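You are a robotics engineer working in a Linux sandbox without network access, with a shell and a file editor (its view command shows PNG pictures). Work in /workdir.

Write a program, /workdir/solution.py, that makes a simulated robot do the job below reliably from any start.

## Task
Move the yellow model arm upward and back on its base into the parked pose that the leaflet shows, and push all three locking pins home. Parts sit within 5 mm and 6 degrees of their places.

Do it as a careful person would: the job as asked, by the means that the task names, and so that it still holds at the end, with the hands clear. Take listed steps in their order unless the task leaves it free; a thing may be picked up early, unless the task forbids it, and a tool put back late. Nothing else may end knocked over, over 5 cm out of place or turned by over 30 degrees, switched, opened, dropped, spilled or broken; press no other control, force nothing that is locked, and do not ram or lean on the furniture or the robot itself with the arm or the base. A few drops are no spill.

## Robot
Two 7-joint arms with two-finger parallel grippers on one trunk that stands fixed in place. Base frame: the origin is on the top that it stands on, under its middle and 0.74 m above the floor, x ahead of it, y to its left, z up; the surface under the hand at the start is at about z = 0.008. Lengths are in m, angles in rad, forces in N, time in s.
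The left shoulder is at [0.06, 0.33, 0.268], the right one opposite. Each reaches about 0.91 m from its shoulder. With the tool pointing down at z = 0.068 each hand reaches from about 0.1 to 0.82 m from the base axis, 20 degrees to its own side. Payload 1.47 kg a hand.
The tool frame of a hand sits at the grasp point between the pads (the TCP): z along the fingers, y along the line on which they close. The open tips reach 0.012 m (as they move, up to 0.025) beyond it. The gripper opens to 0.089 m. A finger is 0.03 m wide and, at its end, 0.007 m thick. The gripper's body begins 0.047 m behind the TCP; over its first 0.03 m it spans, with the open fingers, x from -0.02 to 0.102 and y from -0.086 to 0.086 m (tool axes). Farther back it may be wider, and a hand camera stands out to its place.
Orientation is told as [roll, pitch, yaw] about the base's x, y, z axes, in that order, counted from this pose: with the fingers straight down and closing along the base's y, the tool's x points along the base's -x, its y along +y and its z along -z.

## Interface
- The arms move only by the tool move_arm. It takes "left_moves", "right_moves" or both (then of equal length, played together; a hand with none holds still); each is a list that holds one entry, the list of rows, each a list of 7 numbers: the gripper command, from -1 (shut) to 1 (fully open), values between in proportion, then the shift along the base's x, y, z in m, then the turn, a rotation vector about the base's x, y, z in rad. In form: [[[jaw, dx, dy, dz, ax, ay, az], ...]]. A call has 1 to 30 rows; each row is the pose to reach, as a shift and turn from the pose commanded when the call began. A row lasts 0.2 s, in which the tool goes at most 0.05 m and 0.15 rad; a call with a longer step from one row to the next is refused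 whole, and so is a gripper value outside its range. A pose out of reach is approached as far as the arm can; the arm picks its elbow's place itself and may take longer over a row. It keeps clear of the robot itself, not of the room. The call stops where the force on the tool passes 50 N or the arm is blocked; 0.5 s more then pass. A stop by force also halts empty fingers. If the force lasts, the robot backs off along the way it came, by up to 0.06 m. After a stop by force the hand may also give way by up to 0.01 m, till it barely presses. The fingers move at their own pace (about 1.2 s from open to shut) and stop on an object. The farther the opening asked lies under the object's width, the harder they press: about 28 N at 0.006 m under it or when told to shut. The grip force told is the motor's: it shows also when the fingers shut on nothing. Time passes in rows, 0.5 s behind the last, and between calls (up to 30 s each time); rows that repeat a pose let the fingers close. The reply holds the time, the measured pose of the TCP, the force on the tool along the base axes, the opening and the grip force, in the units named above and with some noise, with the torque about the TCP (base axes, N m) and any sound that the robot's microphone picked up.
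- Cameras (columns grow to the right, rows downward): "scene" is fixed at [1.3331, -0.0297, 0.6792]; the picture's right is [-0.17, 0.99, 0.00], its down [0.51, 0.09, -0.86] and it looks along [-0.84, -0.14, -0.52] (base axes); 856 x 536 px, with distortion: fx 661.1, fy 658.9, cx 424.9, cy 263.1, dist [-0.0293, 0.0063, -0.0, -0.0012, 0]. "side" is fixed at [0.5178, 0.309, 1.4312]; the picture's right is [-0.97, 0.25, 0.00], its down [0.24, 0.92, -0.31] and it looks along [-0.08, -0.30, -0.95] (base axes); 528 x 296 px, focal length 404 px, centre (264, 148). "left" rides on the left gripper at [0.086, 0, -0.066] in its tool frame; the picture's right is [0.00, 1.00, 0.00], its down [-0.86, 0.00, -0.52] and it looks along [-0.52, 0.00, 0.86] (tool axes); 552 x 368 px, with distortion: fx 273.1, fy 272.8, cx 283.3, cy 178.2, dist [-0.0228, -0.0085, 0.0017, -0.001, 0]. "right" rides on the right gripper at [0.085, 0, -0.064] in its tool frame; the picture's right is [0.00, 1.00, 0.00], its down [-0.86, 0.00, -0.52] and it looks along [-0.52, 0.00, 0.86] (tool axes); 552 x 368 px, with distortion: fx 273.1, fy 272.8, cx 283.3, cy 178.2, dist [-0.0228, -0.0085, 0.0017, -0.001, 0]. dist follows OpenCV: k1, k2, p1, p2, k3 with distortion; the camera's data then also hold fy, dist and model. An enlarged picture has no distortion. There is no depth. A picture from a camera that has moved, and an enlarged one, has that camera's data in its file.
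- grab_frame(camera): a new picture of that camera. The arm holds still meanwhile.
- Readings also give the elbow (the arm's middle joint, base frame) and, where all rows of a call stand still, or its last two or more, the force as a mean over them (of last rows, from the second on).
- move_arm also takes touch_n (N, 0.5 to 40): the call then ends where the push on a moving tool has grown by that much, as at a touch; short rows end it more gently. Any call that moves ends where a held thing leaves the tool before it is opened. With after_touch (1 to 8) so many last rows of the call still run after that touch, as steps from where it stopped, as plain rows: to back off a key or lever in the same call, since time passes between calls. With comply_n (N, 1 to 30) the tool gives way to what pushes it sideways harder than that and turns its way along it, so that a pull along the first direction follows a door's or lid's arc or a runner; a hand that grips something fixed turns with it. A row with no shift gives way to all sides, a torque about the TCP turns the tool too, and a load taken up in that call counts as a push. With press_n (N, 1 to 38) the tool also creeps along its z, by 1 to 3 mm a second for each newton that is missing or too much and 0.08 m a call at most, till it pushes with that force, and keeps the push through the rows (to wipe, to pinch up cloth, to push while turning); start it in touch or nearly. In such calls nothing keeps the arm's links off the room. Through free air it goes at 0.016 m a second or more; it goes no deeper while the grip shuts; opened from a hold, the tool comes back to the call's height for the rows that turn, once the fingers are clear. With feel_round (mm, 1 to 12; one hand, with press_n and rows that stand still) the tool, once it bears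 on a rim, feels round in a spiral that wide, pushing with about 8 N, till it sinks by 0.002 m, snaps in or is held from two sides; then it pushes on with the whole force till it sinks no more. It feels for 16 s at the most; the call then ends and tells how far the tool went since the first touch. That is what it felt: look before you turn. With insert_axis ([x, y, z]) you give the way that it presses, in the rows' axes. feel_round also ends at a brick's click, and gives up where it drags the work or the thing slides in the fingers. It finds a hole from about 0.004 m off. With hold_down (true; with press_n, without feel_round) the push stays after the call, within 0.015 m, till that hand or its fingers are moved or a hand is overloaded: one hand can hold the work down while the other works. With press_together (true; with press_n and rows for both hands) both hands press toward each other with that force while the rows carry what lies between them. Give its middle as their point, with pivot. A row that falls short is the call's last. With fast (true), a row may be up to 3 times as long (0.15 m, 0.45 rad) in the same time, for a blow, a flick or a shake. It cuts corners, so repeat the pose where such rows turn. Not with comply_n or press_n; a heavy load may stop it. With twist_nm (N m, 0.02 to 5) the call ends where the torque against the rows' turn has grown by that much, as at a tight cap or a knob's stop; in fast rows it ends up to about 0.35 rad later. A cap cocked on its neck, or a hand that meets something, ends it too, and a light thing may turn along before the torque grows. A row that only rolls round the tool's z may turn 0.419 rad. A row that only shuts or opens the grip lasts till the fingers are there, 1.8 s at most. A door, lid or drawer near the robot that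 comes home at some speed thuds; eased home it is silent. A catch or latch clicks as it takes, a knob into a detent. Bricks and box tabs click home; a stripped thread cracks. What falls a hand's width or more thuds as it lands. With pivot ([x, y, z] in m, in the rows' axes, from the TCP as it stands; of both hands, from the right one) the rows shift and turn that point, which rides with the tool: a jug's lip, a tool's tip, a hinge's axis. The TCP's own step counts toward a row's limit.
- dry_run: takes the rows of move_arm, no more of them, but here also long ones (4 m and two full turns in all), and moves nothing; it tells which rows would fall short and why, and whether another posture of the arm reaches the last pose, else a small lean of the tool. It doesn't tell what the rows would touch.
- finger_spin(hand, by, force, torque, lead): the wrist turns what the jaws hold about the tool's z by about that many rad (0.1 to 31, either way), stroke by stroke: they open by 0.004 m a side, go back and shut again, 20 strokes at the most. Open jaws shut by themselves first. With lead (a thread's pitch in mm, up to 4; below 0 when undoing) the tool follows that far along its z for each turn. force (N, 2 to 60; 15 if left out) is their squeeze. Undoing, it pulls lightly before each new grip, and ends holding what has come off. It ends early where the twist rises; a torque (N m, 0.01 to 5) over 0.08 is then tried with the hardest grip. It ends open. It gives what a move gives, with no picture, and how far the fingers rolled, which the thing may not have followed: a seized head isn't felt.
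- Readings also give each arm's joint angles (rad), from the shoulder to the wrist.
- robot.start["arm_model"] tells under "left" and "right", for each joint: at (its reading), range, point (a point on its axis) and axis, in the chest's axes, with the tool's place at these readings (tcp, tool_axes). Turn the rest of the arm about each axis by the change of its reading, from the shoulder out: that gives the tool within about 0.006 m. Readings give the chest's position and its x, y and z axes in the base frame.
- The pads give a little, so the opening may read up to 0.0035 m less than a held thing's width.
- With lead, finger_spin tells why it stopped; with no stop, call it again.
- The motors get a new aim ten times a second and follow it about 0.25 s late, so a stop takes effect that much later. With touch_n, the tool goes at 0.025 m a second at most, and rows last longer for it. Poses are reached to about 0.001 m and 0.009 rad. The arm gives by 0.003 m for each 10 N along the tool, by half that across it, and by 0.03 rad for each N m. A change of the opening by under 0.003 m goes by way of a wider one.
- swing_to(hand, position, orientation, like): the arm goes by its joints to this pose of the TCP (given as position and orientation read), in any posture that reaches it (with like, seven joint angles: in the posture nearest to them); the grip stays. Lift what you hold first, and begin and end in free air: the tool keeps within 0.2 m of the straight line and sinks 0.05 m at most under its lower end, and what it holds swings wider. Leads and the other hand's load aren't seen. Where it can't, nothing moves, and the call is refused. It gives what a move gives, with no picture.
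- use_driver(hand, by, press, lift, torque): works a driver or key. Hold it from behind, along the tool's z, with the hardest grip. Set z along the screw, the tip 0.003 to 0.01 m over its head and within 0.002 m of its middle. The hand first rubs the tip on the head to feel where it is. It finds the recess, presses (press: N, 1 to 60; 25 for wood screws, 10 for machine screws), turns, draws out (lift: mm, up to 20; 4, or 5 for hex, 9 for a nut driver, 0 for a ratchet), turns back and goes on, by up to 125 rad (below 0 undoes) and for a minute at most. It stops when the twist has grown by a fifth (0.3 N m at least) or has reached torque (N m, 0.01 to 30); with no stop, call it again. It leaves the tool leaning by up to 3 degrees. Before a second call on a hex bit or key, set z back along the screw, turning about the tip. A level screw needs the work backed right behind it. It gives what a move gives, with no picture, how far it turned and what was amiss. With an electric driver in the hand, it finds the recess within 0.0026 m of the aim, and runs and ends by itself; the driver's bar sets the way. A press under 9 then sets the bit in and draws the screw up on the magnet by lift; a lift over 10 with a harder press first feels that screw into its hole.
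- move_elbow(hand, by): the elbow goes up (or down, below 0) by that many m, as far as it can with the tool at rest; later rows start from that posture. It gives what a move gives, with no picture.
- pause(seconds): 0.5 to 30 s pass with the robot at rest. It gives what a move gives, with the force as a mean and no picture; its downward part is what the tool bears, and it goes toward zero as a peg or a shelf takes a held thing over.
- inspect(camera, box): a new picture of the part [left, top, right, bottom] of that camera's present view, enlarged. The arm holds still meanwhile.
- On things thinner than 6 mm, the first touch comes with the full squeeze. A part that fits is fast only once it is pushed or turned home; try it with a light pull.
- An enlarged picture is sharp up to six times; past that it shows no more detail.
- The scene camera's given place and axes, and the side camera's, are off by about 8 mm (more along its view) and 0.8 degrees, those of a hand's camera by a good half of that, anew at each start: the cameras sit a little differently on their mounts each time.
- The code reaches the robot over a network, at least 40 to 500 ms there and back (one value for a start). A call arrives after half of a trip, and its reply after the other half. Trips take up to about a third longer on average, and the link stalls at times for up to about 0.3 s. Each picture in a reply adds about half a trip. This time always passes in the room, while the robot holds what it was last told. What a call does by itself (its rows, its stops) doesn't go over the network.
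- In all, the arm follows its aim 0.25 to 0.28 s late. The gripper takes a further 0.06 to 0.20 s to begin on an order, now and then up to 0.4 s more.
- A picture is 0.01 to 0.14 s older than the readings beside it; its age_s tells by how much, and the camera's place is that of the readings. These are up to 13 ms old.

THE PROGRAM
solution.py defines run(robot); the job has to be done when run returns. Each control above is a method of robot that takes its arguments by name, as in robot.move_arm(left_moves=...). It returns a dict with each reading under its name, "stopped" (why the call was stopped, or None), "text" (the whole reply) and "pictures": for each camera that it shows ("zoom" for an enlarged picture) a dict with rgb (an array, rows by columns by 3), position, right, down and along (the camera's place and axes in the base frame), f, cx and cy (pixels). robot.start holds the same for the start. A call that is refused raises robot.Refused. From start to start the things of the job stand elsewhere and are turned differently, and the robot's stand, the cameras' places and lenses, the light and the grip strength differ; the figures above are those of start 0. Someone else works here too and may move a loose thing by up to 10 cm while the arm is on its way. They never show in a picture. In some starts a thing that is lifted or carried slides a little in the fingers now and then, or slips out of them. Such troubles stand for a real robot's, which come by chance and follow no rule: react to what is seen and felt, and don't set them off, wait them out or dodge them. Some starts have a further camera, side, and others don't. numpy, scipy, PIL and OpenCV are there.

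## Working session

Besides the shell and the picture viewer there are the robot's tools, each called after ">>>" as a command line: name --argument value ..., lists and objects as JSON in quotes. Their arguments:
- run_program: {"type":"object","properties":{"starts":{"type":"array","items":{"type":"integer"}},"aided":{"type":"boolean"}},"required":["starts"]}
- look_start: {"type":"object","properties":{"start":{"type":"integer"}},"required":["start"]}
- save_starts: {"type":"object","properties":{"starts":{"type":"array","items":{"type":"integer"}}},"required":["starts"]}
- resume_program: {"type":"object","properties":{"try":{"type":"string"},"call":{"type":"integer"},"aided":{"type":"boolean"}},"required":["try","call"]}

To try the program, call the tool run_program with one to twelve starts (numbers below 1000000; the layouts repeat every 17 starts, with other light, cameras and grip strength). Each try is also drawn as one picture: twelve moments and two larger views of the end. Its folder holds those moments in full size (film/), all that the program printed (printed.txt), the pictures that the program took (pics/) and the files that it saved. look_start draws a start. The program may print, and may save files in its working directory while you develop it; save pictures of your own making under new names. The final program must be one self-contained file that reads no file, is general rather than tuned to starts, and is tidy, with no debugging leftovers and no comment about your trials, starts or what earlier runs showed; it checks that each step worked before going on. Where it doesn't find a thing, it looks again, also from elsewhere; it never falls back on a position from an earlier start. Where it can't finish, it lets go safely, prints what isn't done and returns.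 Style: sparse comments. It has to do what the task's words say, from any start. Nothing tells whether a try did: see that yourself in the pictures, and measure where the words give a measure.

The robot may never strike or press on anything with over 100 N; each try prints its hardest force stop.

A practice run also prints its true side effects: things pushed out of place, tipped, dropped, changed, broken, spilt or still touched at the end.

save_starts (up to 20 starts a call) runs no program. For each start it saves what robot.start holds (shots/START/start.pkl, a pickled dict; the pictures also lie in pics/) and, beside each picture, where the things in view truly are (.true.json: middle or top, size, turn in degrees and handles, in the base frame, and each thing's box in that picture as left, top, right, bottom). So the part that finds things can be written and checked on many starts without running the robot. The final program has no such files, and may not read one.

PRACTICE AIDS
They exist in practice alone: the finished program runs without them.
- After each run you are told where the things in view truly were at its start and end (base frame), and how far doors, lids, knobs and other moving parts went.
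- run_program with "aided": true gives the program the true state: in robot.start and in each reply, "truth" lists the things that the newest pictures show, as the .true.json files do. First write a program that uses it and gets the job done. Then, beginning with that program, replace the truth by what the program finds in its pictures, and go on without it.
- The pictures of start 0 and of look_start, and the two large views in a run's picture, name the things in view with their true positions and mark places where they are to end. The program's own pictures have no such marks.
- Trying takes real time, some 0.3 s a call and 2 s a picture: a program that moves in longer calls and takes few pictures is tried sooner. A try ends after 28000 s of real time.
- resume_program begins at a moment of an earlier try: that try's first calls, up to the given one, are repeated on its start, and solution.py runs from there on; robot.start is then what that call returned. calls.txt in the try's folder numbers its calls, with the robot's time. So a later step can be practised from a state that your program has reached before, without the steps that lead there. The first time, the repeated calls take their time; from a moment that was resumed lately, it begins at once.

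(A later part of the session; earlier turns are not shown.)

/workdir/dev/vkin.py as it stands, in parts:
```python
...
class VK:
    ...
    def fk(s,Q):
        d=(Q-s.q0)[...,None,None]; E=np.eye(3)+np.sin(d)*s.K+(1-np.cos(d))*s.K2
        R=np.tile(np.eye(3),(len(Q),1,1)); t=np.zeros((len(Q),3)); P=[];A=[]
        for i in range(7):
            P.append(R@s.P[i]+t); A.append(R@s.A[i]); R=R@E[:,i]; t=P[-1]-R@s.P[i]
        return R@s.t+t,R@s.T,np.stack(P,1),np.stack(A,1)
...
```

View /workdir/pics/a.png

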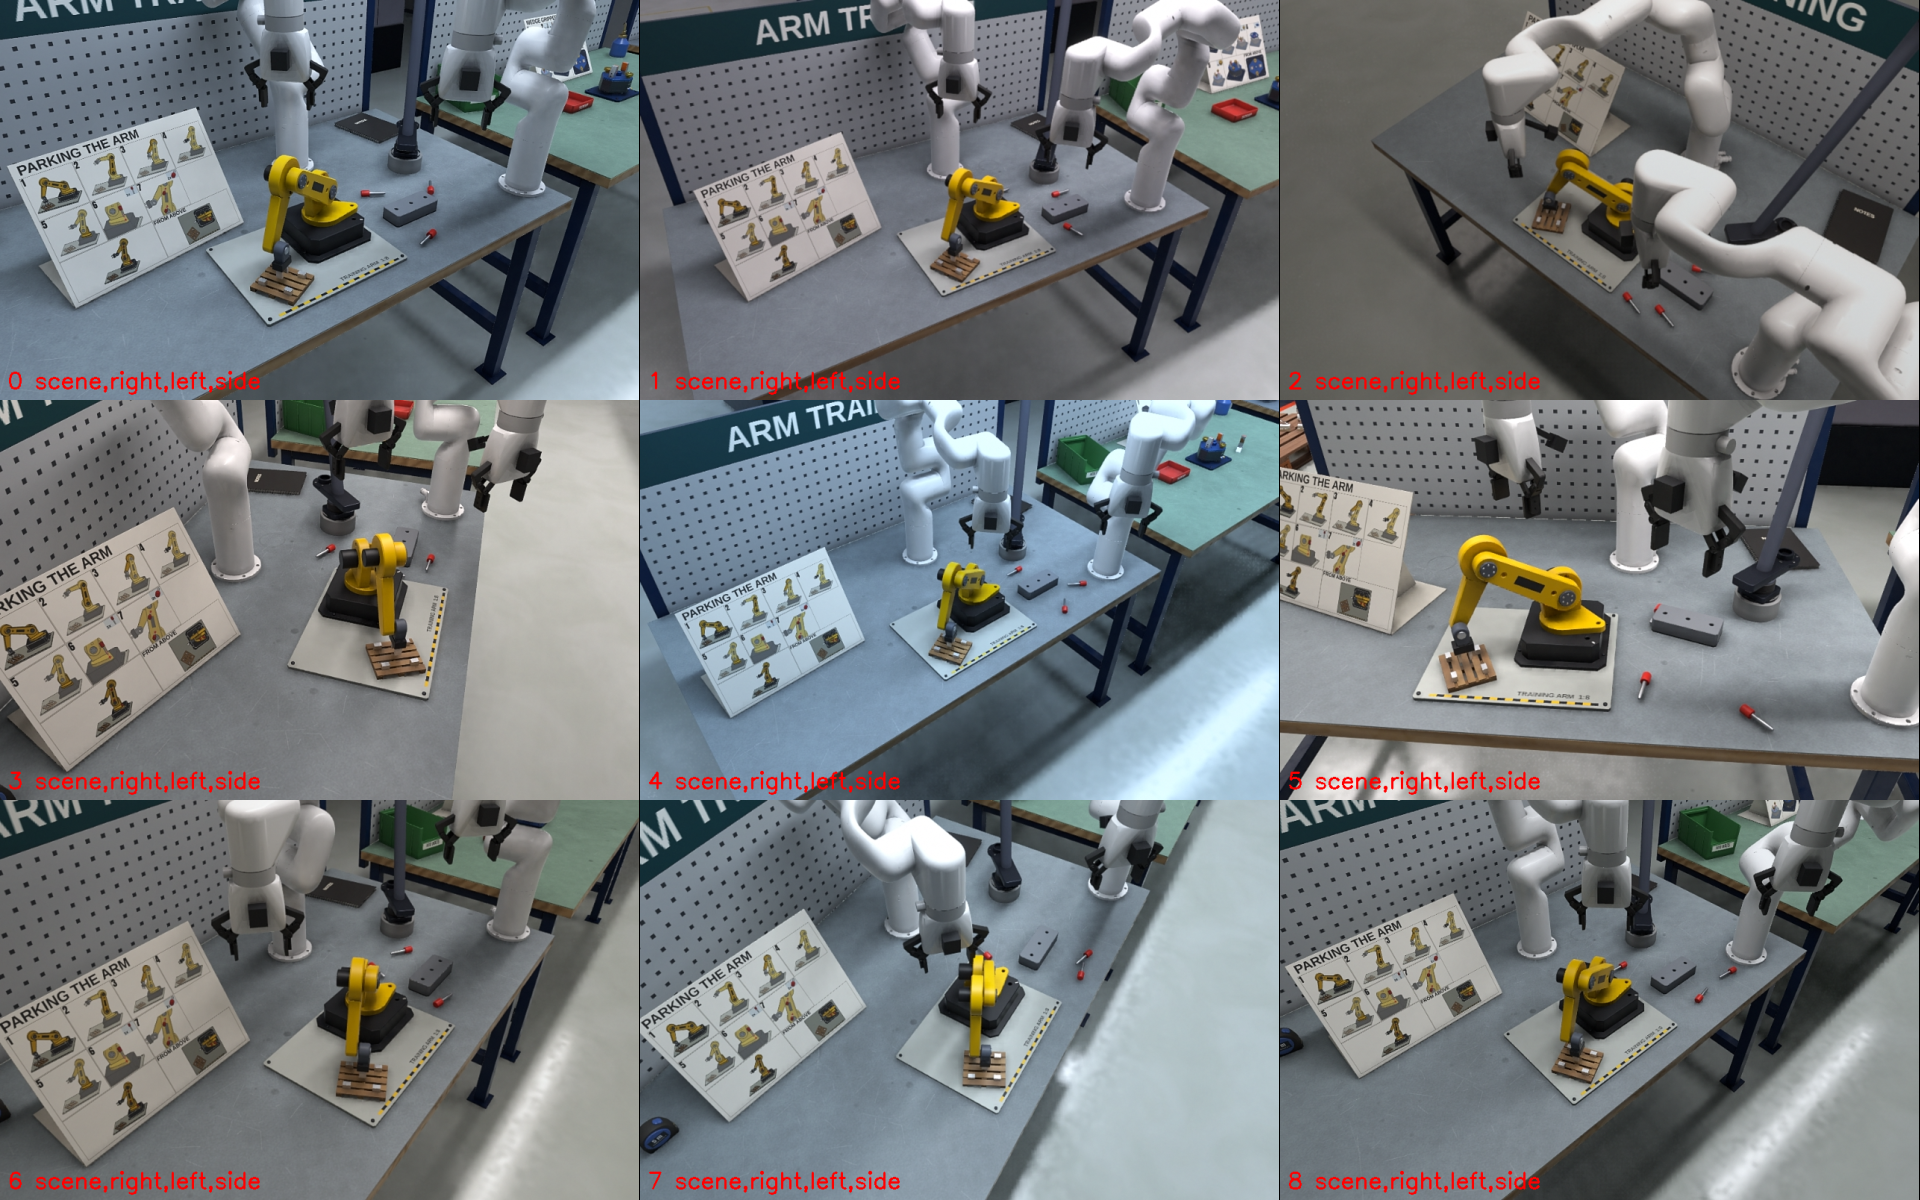

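View /workdir/pics/b.png

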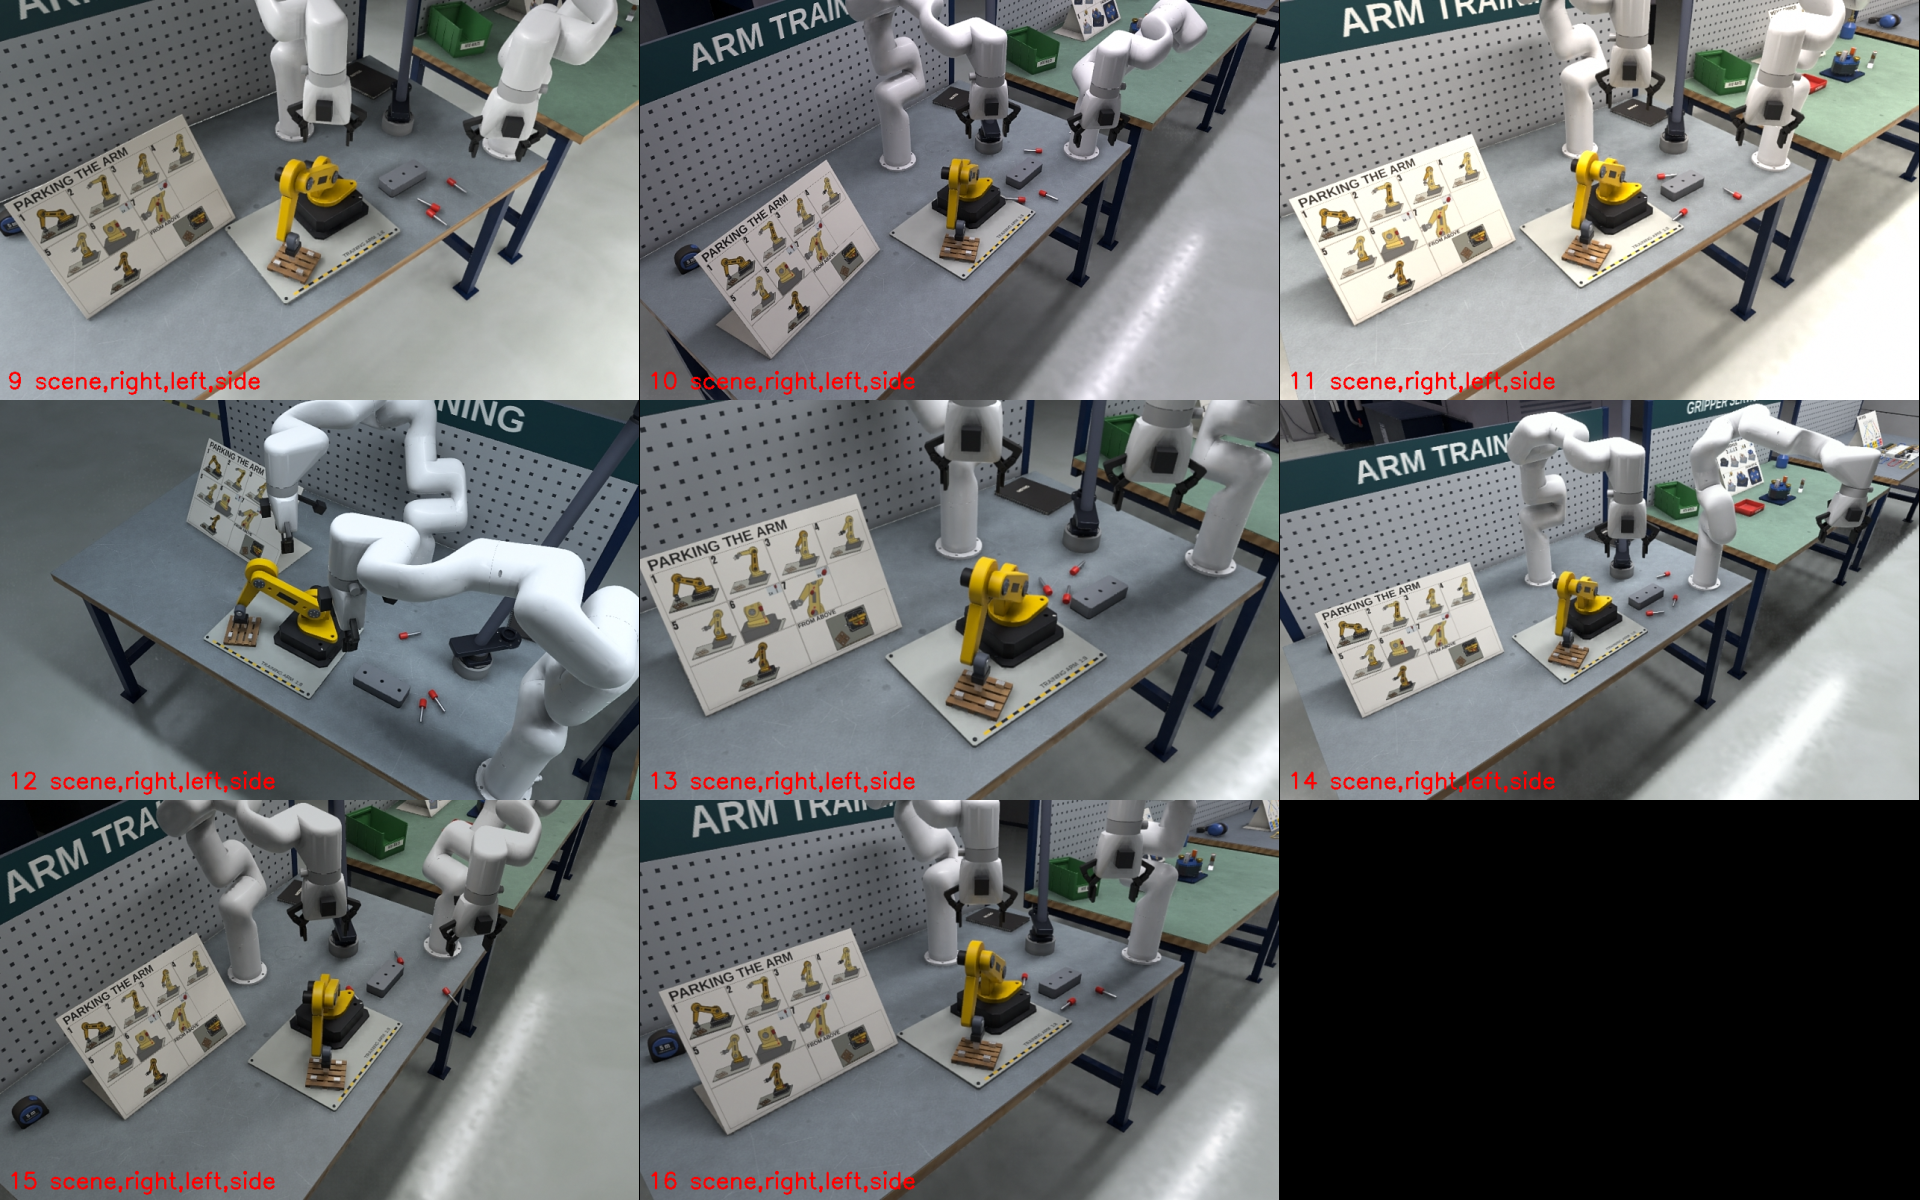

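View /workdir/pics/leaf.png

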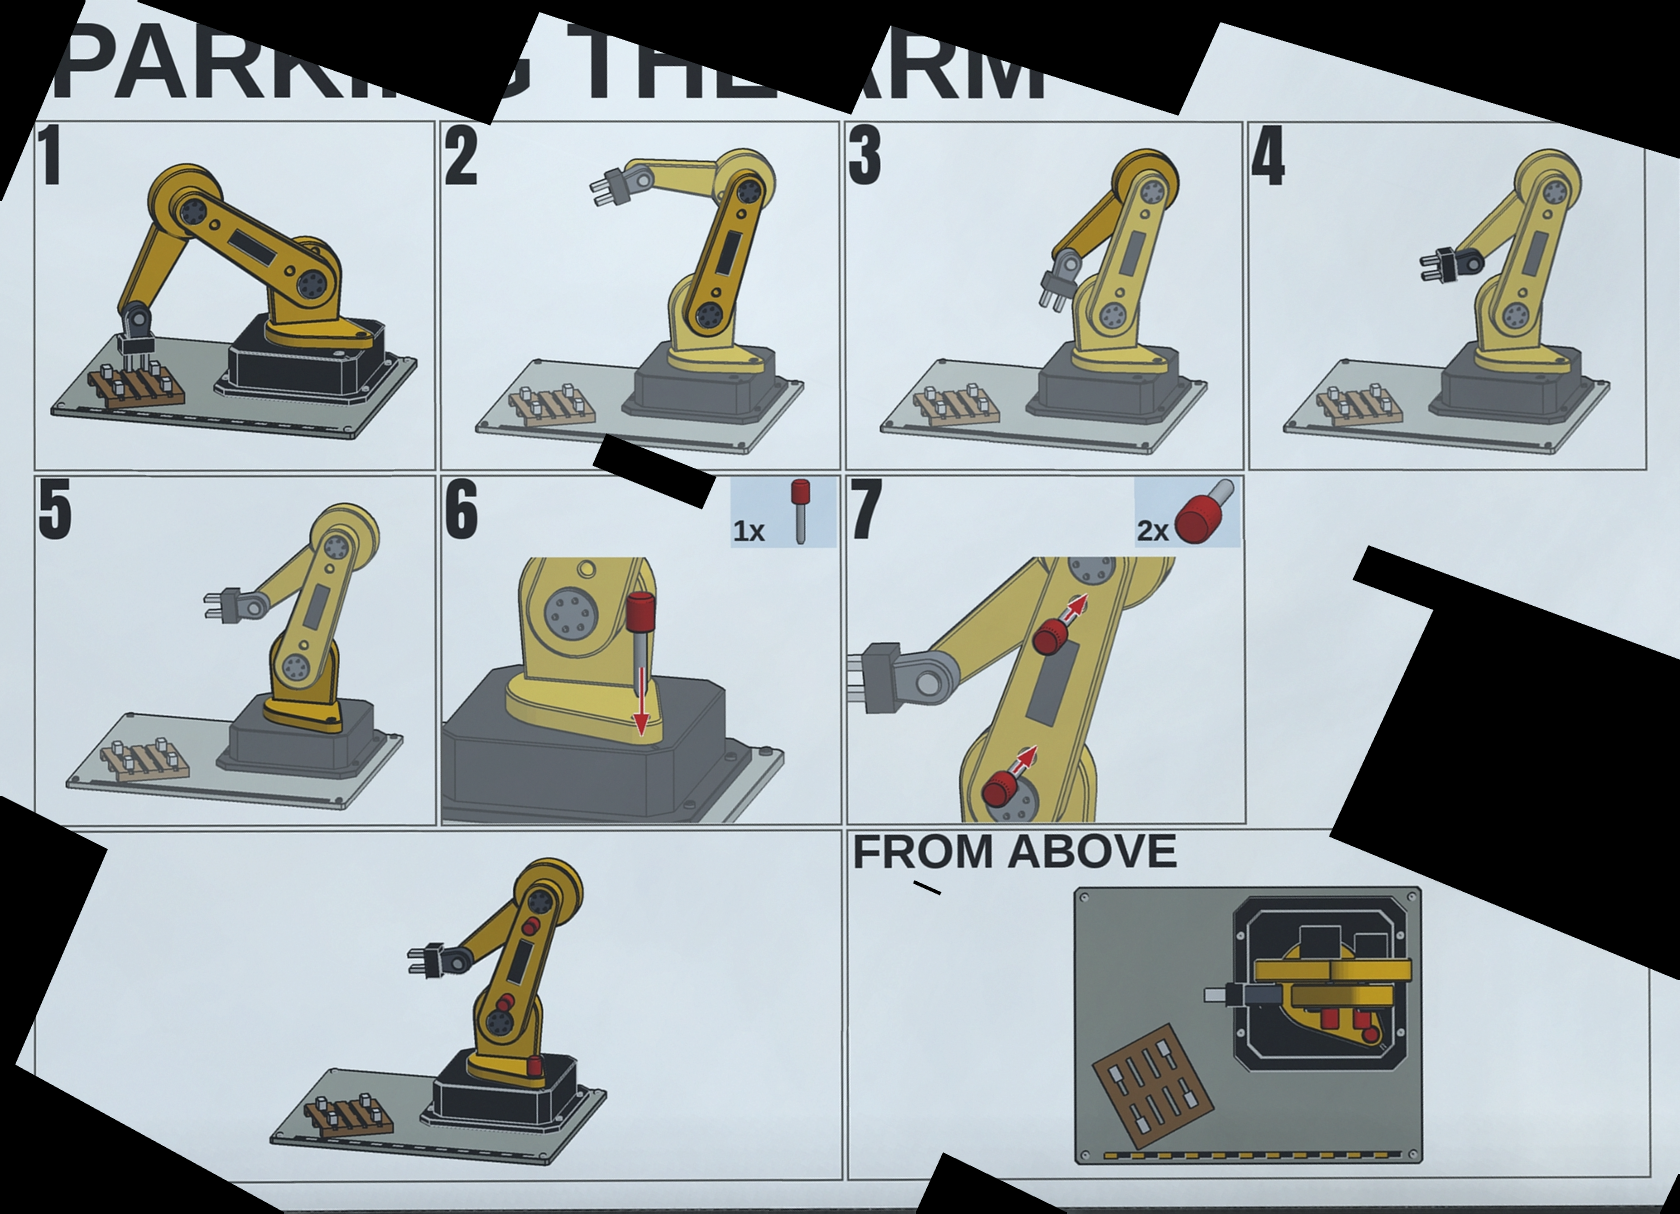

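```bash
cd /workdir; cat > dev/lay.py <<'E'
import json,pickle,numpy as np
def layout(s):
    th={}
    for c in ('scene','side','left','right'):
        try: t=json.load(open(f'/workdir/shots/{s}/pics/000_{c}.true.json'))
        except: continue
        for x in t['things']: th[(x['name'],tuple(x['centre']))]=x
    return list(th.values())
if __name__=='__main__':
  for s in range(17):
    L=layout(s); O=np.array([x for x in L if x['name']=='model turret'][0]['pivot']); a=np.radians(-45); M=np.array([[np.cos(a),np.sin(a),0],[-np.sin(a),np.cos(a),0],[0,0,1]])
    print(s,O[:2],'lbase',(M@(np.array([.06,.33,0])-O))[:2].round(3), ' | '.join(f"{x['name'][-4:]} {(M@(np.array(x['centre'])-O)*1000)[:2].round().astype(int)} {(x['yaw']+45+(90 if x['name'][-3:]=='pin' else 0)+180)%360-180:.0f} t{x['tilt']}" for x in L if 'pin' in x['name'] or x['name'] in('leaflet',)), {x['name'] for x in L if 'pin' not in x['name'] and 'model' not in x['name']})
E
python3 dev/lay.py; cat runs/007_start5/calls.txt | tail -8; ls runs/007_start5
```

```text
0 [ 0.396 -0.184] lbase [-0.601  0.126]  pin [-375   -9] -135 t90 |  pin [-221  -72] 149 t90 |  pin [-190  159] 16 t90 | rack [-240   50] -180 t0 | flet [ 354 -204] -169 t0 {'leaflet'}
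1 [ 0.325 -0.113] lbase [-0.501  0.126]  pin [-293  -35] 178 t90 |  pin [-202  137] 103 t90 |  pin [-124 -133] -180 t90 | rack [-240   50] -180 t0 set()
2 [ 0.325 -0.113] lbase [-0.501  0.126]  pin [-255  -25] -153 t90 |  pin [-250  149] 164 t90 |  pin [-166  173] 163 t90 | rack [-240   50] -180 t0 set()
3 [ 0.325 -0.113] lbase [-0.501  0.126]  pin [-163 -144] -27 t90 |  pin [-194  125] -4 t90 |  pin [-119   44] 91 t90 | rack [-240   50] -180 t0 set()
4 [ 0.325 -0.113] lbase [-0.501  0.126]  pin [-238  173] -137 t90 |  pin [-353  122] -32 t90 |  pin [-231  -57] 1 t90 | rack [-240   50] -180 t0 set()
5 [ 0.396 -0.184] lbase [-0.601  0.126]  pin [-187 -100] 70 t90 |  pin [-358  190] 132 t90 |  pin [-162  125] 77 t90 | rack [-252  -58] 161 t0 set()
6 [ 0.396 -0.184] lbase [-0.601  0.126]  pin [-184  -79] 67 t90 |  pin [-175  120] 167 t90 |  pin [-303  -74] -33 t90 | flet [ 422 -275] 178 t0 | rack [-240   50] -180 t0 {'leaflet'}
7 [ 0.396 -0.184] lbase [-0.601  0.126]  pin [-276  174] -15 t90 |  pin [-151  -81] -111 t90 |  pin [-232  188] -169 t83 | rack [-240   50] -180 t0 set()
8 [ 0.325 -0.113] lbase [-0.501  0.126]  pin [-146  -88] -3 t90 |  pin [-371  148] -7 t90 |  pin [-243  155] -168 t90 | rack [-240   50] -180 t0 set()
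9 [ 0.396 -0.184] lbase [-0.601  0.126]  pin [-345  163] 91 t90 |  pin [-228  161] -74 t90 |  pin [-210  211] -87 t90 | rack [-240   50] -180 t0 set()
10 [ 0.325 -0.113] lbase [-0.501  0.126]  pin [-381   -6] -55 t90 |  pin [-196  175] 93 t90 |  pin [-110  100] -52 t94 | rack [-240   50] -180 t0 set()
11 [ 0.396 -0.184] lbase [-0.601  0.126]  pin [-127  143] 10 t93 |  pin [-338  164] -91 t90 |  pin [-251  -25] 155 t90 | rack [-240   50] -180 t0 set()
12 [ 0.396 -0.184] lbase [-0.601  0.126]  pin [-226 -151] -132 t90 |  pin [-383   10] -33 t90 |  pin [-361   57] 109 t90 | rack [-240   50] -180 t0 | flet [ 433 -243] 172 t0 {'leaflet'}
13 [ 0.396 -0.184] lbase [-0.601  0.126]  pin [-180  -67] -114 t90 |  pin [-306  -69] -167 t90 |  pin [-199  -10] -145 t90 | rack [-240   50] -180 t0 set()
14 [ 0.325 -0.113] lbase [-0.501  0.126]  pin [-194  135] 148 t90 |  pin [-302  135] 30 t90 |  pin [-413  -16] -14 t90 | rack [-240   50] -180 t0 set()
15 [ 0.325 -0.113] lbase [-0.501  0.126]  pin [-131   -1] 63 t90 |  pin [-289  251] -113 t68 |  pin [-363   30] -132 t90 | rack [-240   50] -180 t0 set()
16 [ 0.396 -0.184] lbase [-0.601  0.126]  pin [-188  -42] 34 t90 |  pin [-163  129] 2 t90 |  pin [-293  173] 87 t90 | rack [-240   50] -180 t0 set()
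101 91.6 s grab_frame
102 92.4 s move_arm
103 92.5 s grab_frame
104 93.2 s move_arm
105 93.3 s grab_frame
106 94.3 s move_arm
107 94.3 s grab_frame
108 94.4 s inspect
calls.txt
film
film.png
log.pkl
pics
printed.txt
solution.py
```

```bash
cd /workdir/dev; python3 - <<'E'
import pickle,numpy as np
np.set_printoptions(precision=4,suppress=True,linewidth=150)
st=pickle.load(open('../shots/5/start.pkl','rb'))
print([k for k in st]); print(st["left joints allow a turn about the tool's z of"] if "left joints allow a turn about the tool's z of" in st else '')
for h in ('left','right'):
    m=st['arm_model'][h]; print(h,m['at'],m['range'])
exec(open('xlib.py').read()); exec(open('vkin.py').read())
K=VK(st,'left'); p,R,P,A=K.fk(np.zeros((1,7))); print(p,R,P[0],A[0],sep='\n')
K=VK(st,'right'); p,R,P,A=K.fk(np.zeros((1,7))); print(p,R,P[0],A[0],sep='\n')
for s in range(17):
    st=pickle.load(open(f'../shots/{s}/start.pkl','rb'))
    print(s,st['left_position'],st['left_orientation'],st['left_joint angles'],st['right_position'],st['right_joint angles'])
print({k:v for k,v in st['pictures']['left'].items() if k!='rgb'})
E
grep -h swing ../runs/00[56]*/printed.txt | cut -c1-330
```

```text
['stopped', 'text', 'time_s', 'left_position', 'left_orientation', 'left_ft_force', 'left_ft_torque', 'left_width', 'left_grasp_force', 'left_joint angles', 'left_elbow', 'right_position', 'right_orientation', 'right_ft_force', 'right_ft_torque', 'right_width', 'right_grasp_force', 'right_joint angles', 'right_elbow', 'chest position', 'chest axes', 'pictures', 'arm_model']

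left [0.85242, -0.27524, -0.18396, 2.03488, -0.05061, 1.37794, -2.45673] [[-3.05433, 3.05433], [-2.02458, 2.05949], [-3.05433, 3.05433], [-0.05236, 3.15905], [-3.05433, 3.05433], [-1.65806, 3.10669], [-3.05433, 3.05433]]
right [1.57045, -0.62727, -1.00287, 2.0286, -0.51924, 1.4961, -2.43194] [[-3.05433, 3.05433], [-2.02458, 2.05949], [-3.05433, 3.05433], [-0.05236, 3.15905], [-3.05433, 3.05433], [-1.65806, 3.10669], [-3.05433, 3.05433]]
[[-0.0411  0.33    1.1503]]
[[[-1.      0.0001 -0.0002]
  [-0.0001 -1.      0.    ]
  [-0.0002  0.      1.    ]]]
[[ 0.0601  0.33    0.268 ]
 [ 0.0601  0.33    0.268 ]
 [ 0.0601  0.33    0.561 ]
 [ 0.1126  0.33    0.561 ]
 [ 0.035   0.33    0.9035]
 [ 0.035   0.33    0.9035]
 [-0.041   0.33    1.0005]]
[[ 0.      0.     -1.    ]
 [-0.      1.      0.    ]
 [ 0.0001 -0.     -1.    ]
 [-0.      1.      0.    ]
 [ 0.0001  0.     -1.    ]
 [-0.      1.     -0.    ]
 [ 0.0002 -0.     -1.    ]]
[[-0.0409 -0.3299  1.1503]]
[[[-1. -0. -0.]
  [ 0. -1.  0.]
  [-0.  0.  1.]]]
[[ 0.0601 -0.33    0.268 ]
 [ 0.0601 -0.33    0.268 ]
 [ 0.0601 -0.33    0.561 ]
 [ 0.1126 -0.3299  0.561 ]
 [ 0.035  -0.3299  0.9035]
 [ 0.035  -0.3299  0.9035]
 [-0.0409 -0.3299  1.0005]]
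[[ 0.      0.      1.    ]
 [-0.      1.      0.    ]
 [-0.0001  0.      1.    ]
 [ 0.0001  1.      0.    ]
 [-0.0001  0.      1.    ]
 [ 0.0001  1.     -0.    ]
 [-0.      0.      1.    ]]
0 [0.3804, 0.0932, 0.3096] [0.0, 0.0, 0.0] [0.822, -0.278, -0.162, 2.089, -0.045, 1.326, -2.464] [0.3802, -0.2638, 0.3266] [1.091, -0.688, -0.627, 2.22, -0.382, 1.513, -2.538]
1 [0.382, 0.0863, 0.301] [0.0, 0.0, 0.0] [0.785, -0.257, -0.12, 2.096, -0.031, 1.3, -2.466] [0.3309, -0.2096, 0.3586] [1.049, -0.688, -0.412, 2.201, -0.257, 1.587, -2.423]
2 [0.3309, 0.2091, 0.3531] [0.0, 0.0, 0.0] [1.105, -0.707, -0.449, 2.215, -0.286, 1.583, -2.391] [0.5921, -0.1622, 0.2637] [-0.29, 0.353, 0.719, 1.58, -0.239, 1.299, -2.676]
3 [0.4495, 0.1097, 0.2771] [0.0, 0.0, 0.0] [0.51, -0.101, 0.003, 2.011, 0.0, 1.23, -2.627] [0.3558, -0.1637, 0.3645] [1.066, -0.513, -0.403, 2.086, -0.194, 1.536, -2.424]
4 [0.3726, 0.2749, 0.3658] [0.0, 0.0, 0.0] [0.764, -0.599, -0.405, 2.131, -0.223, 1.571, -2.717] [0.385, -0.0709, 0.2982] [0.724, -0.215, -0.047, 2.066, -0.01, 1.29, -2.459]
5 [0.3808, 0.0919, 0.3273] [0.0, 0.0, 0.0] [0.852, -0.276, -0.183, 2.035, -0.051, 1.377, -2.457] [0.4498, -0.2331, 0.3165] [1.571, -0.627, -1.004, 2.028, -0.52, 1.496, -2.431]
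6 [0.3169, 0.0458, 0.3689] [0.0, 0.0, 0.0] [0.735, -0.314, 0.082, 1.955, 0.026, 1.499, -2.33] [0.4538, -0.4137, 0.266] [-1.098, -0.363, 0.782, 2.182, 0.267, 1.236, 2.702]
7 [0.3738, 0.1165, 0.3388] [0.0, 0.0, 0.0] [0.929, -0.351, -0.272, 2.059, -0.094, 1.421, -2.456] [0.4529, -0.2829, 0.2694] [1.34, -0.583, -0.998, 2.175, -0.496, 1.34, -2.59]
8 [0.3713, 0.2764, 0.3686] [0.0, 0.0, 0.0] [1.415, -0.881, -0.717, 2.087, -0.543, 1.763, -2.346] [0.3779, -0.1021, 0.3231] [0.923, -0.309, -0.257, 2.072, -0.079, 1.37, -2.447]
9 [0.4189, 0.1969, 0.2632] [0.0, 0.0, 0.0] [1.267, -0.463, -0.778, 2.246, -0.337, 1.255, -2.491] [0.4276, -0.1771, 0.2722] [1.157, -0.347, -0.67, 2.183, -0.225, 1.244, -2.552]
10 [0.4059, 0.2222, 0.2795] [0.0, 0.0, 0.0] [1.564, -0.799, -0.932, 2.232, -0.616, 1.478, -2.265] [0.384, -0.0759, 0.3121] [0.726, -0.229, -0.054, 2.04, -0.012, 1.33, -2.466]
11 [0.4291, 0.1736, 0.2772] [0.0, 0.0, 0.0] [0.878, -0.286, -0.426, 2.166, -0.124, 1.239, -2.634] [0.3609, -0.1522, 0.326] [1.021, -0.482, -0.38, 2.18, -0.175, 1.415, -2.433]
12 [0.3867, 0.0612, 0.3228] [0.0, 0.0, 0.0] [0.571, -0.192, 0.106, 1.974, 0.021, 1.36, -2.471] [0.4537, -0.3034, 0.2802] [1.47, -0.768, -1.051, 2.133, -0.651, 1.478, -2.501]
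13 [0.3898, 0.039, 0.3249] [0.0, 0.0, 0.0] [0.642, -0.136, 0.075, 1.911, 0.01, 1.367, -2.428] [0.3735, -0.2734, 0.3386] [1.084, -0.721, -0.613, 2.203, -0.389, 1.562, -2.539]
14 [0.2348, 0.6903, 0.2919] [0.0, 0.0, 0.0] [-1.73, -0.312, 0.534, 2.128, 0.164, 1.288, 1.878] [0.4626, 0.0038, 0.3468] [0.539, 0.164, 0.173, 1.504, -0.028, 1.477, -2.429]
15 [0.4016, 0.2302, 0.2814] [0.0, 0.0, 0.0] [1.218, -0.602, -0.742, 2.272, -0.401, 1.356, -2.48] [0.3675, -0.1355, 0.359] [1.014, -0.412, -0.351, 2.04, -0.138, 1.492, -2.44]
16 [0.3799, 0.0952, 0.3221] [0.0, 0.0, 0.0] [0.848, -0.284, -0.185, 2.058, -0.052, 1.363, -2.459] [0.4058, -0.2226, 0.2707] [1.124, -0.522, -0.682, 2.288, -0.333, 1.29, -2.534]
{'position': array([0.2932, 0.0952, 0.3879]), 'right': array([ 0.0002,  1.    , -0.0003]), 'down': array([0.8562, 0.    , 0.5167]), 'along': array([ 0.5167, -0.0003, -0.8562]), 'f': 273.1, 'cx': 283.3, 'cy': 178.2, 'fy': 272.8, 'dist': array([-0.0228, -0.0085,  0.0017, -0.001 ,  0.    ]), 'model': 'radial', 'age_s': 0.135}
swing t 3.9 right [0.5195, -0.4976, 0.4257] [0.004, 0.0, -0.689] F [0.1, 0.3, -0.3] T [-0.01, 0.0, 0.02] w 0.0889 0.1 stop None q [-0.358, 0.101, 0.007, 1.347, 0.003, 1.689, -2.803]
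  swing('left',K.track(np.array([[ 0.63,0.82,-0.16,1.61,1.82,1.5,-2.41]]),[x.cmd['left']]*5)[0][0,-1],K)
swing t 24.7 left [0.5357, -0.0698, 0.25] [1.928, 1.567, -3.082] F [0.7, -0.1, -0.2] T [-0.02, -0.04, 0.01] w 0.0002 22.3 stop None q [0.45, 0.627, -0.208, 1.702, 1.649, 1.665, -2.311]
```

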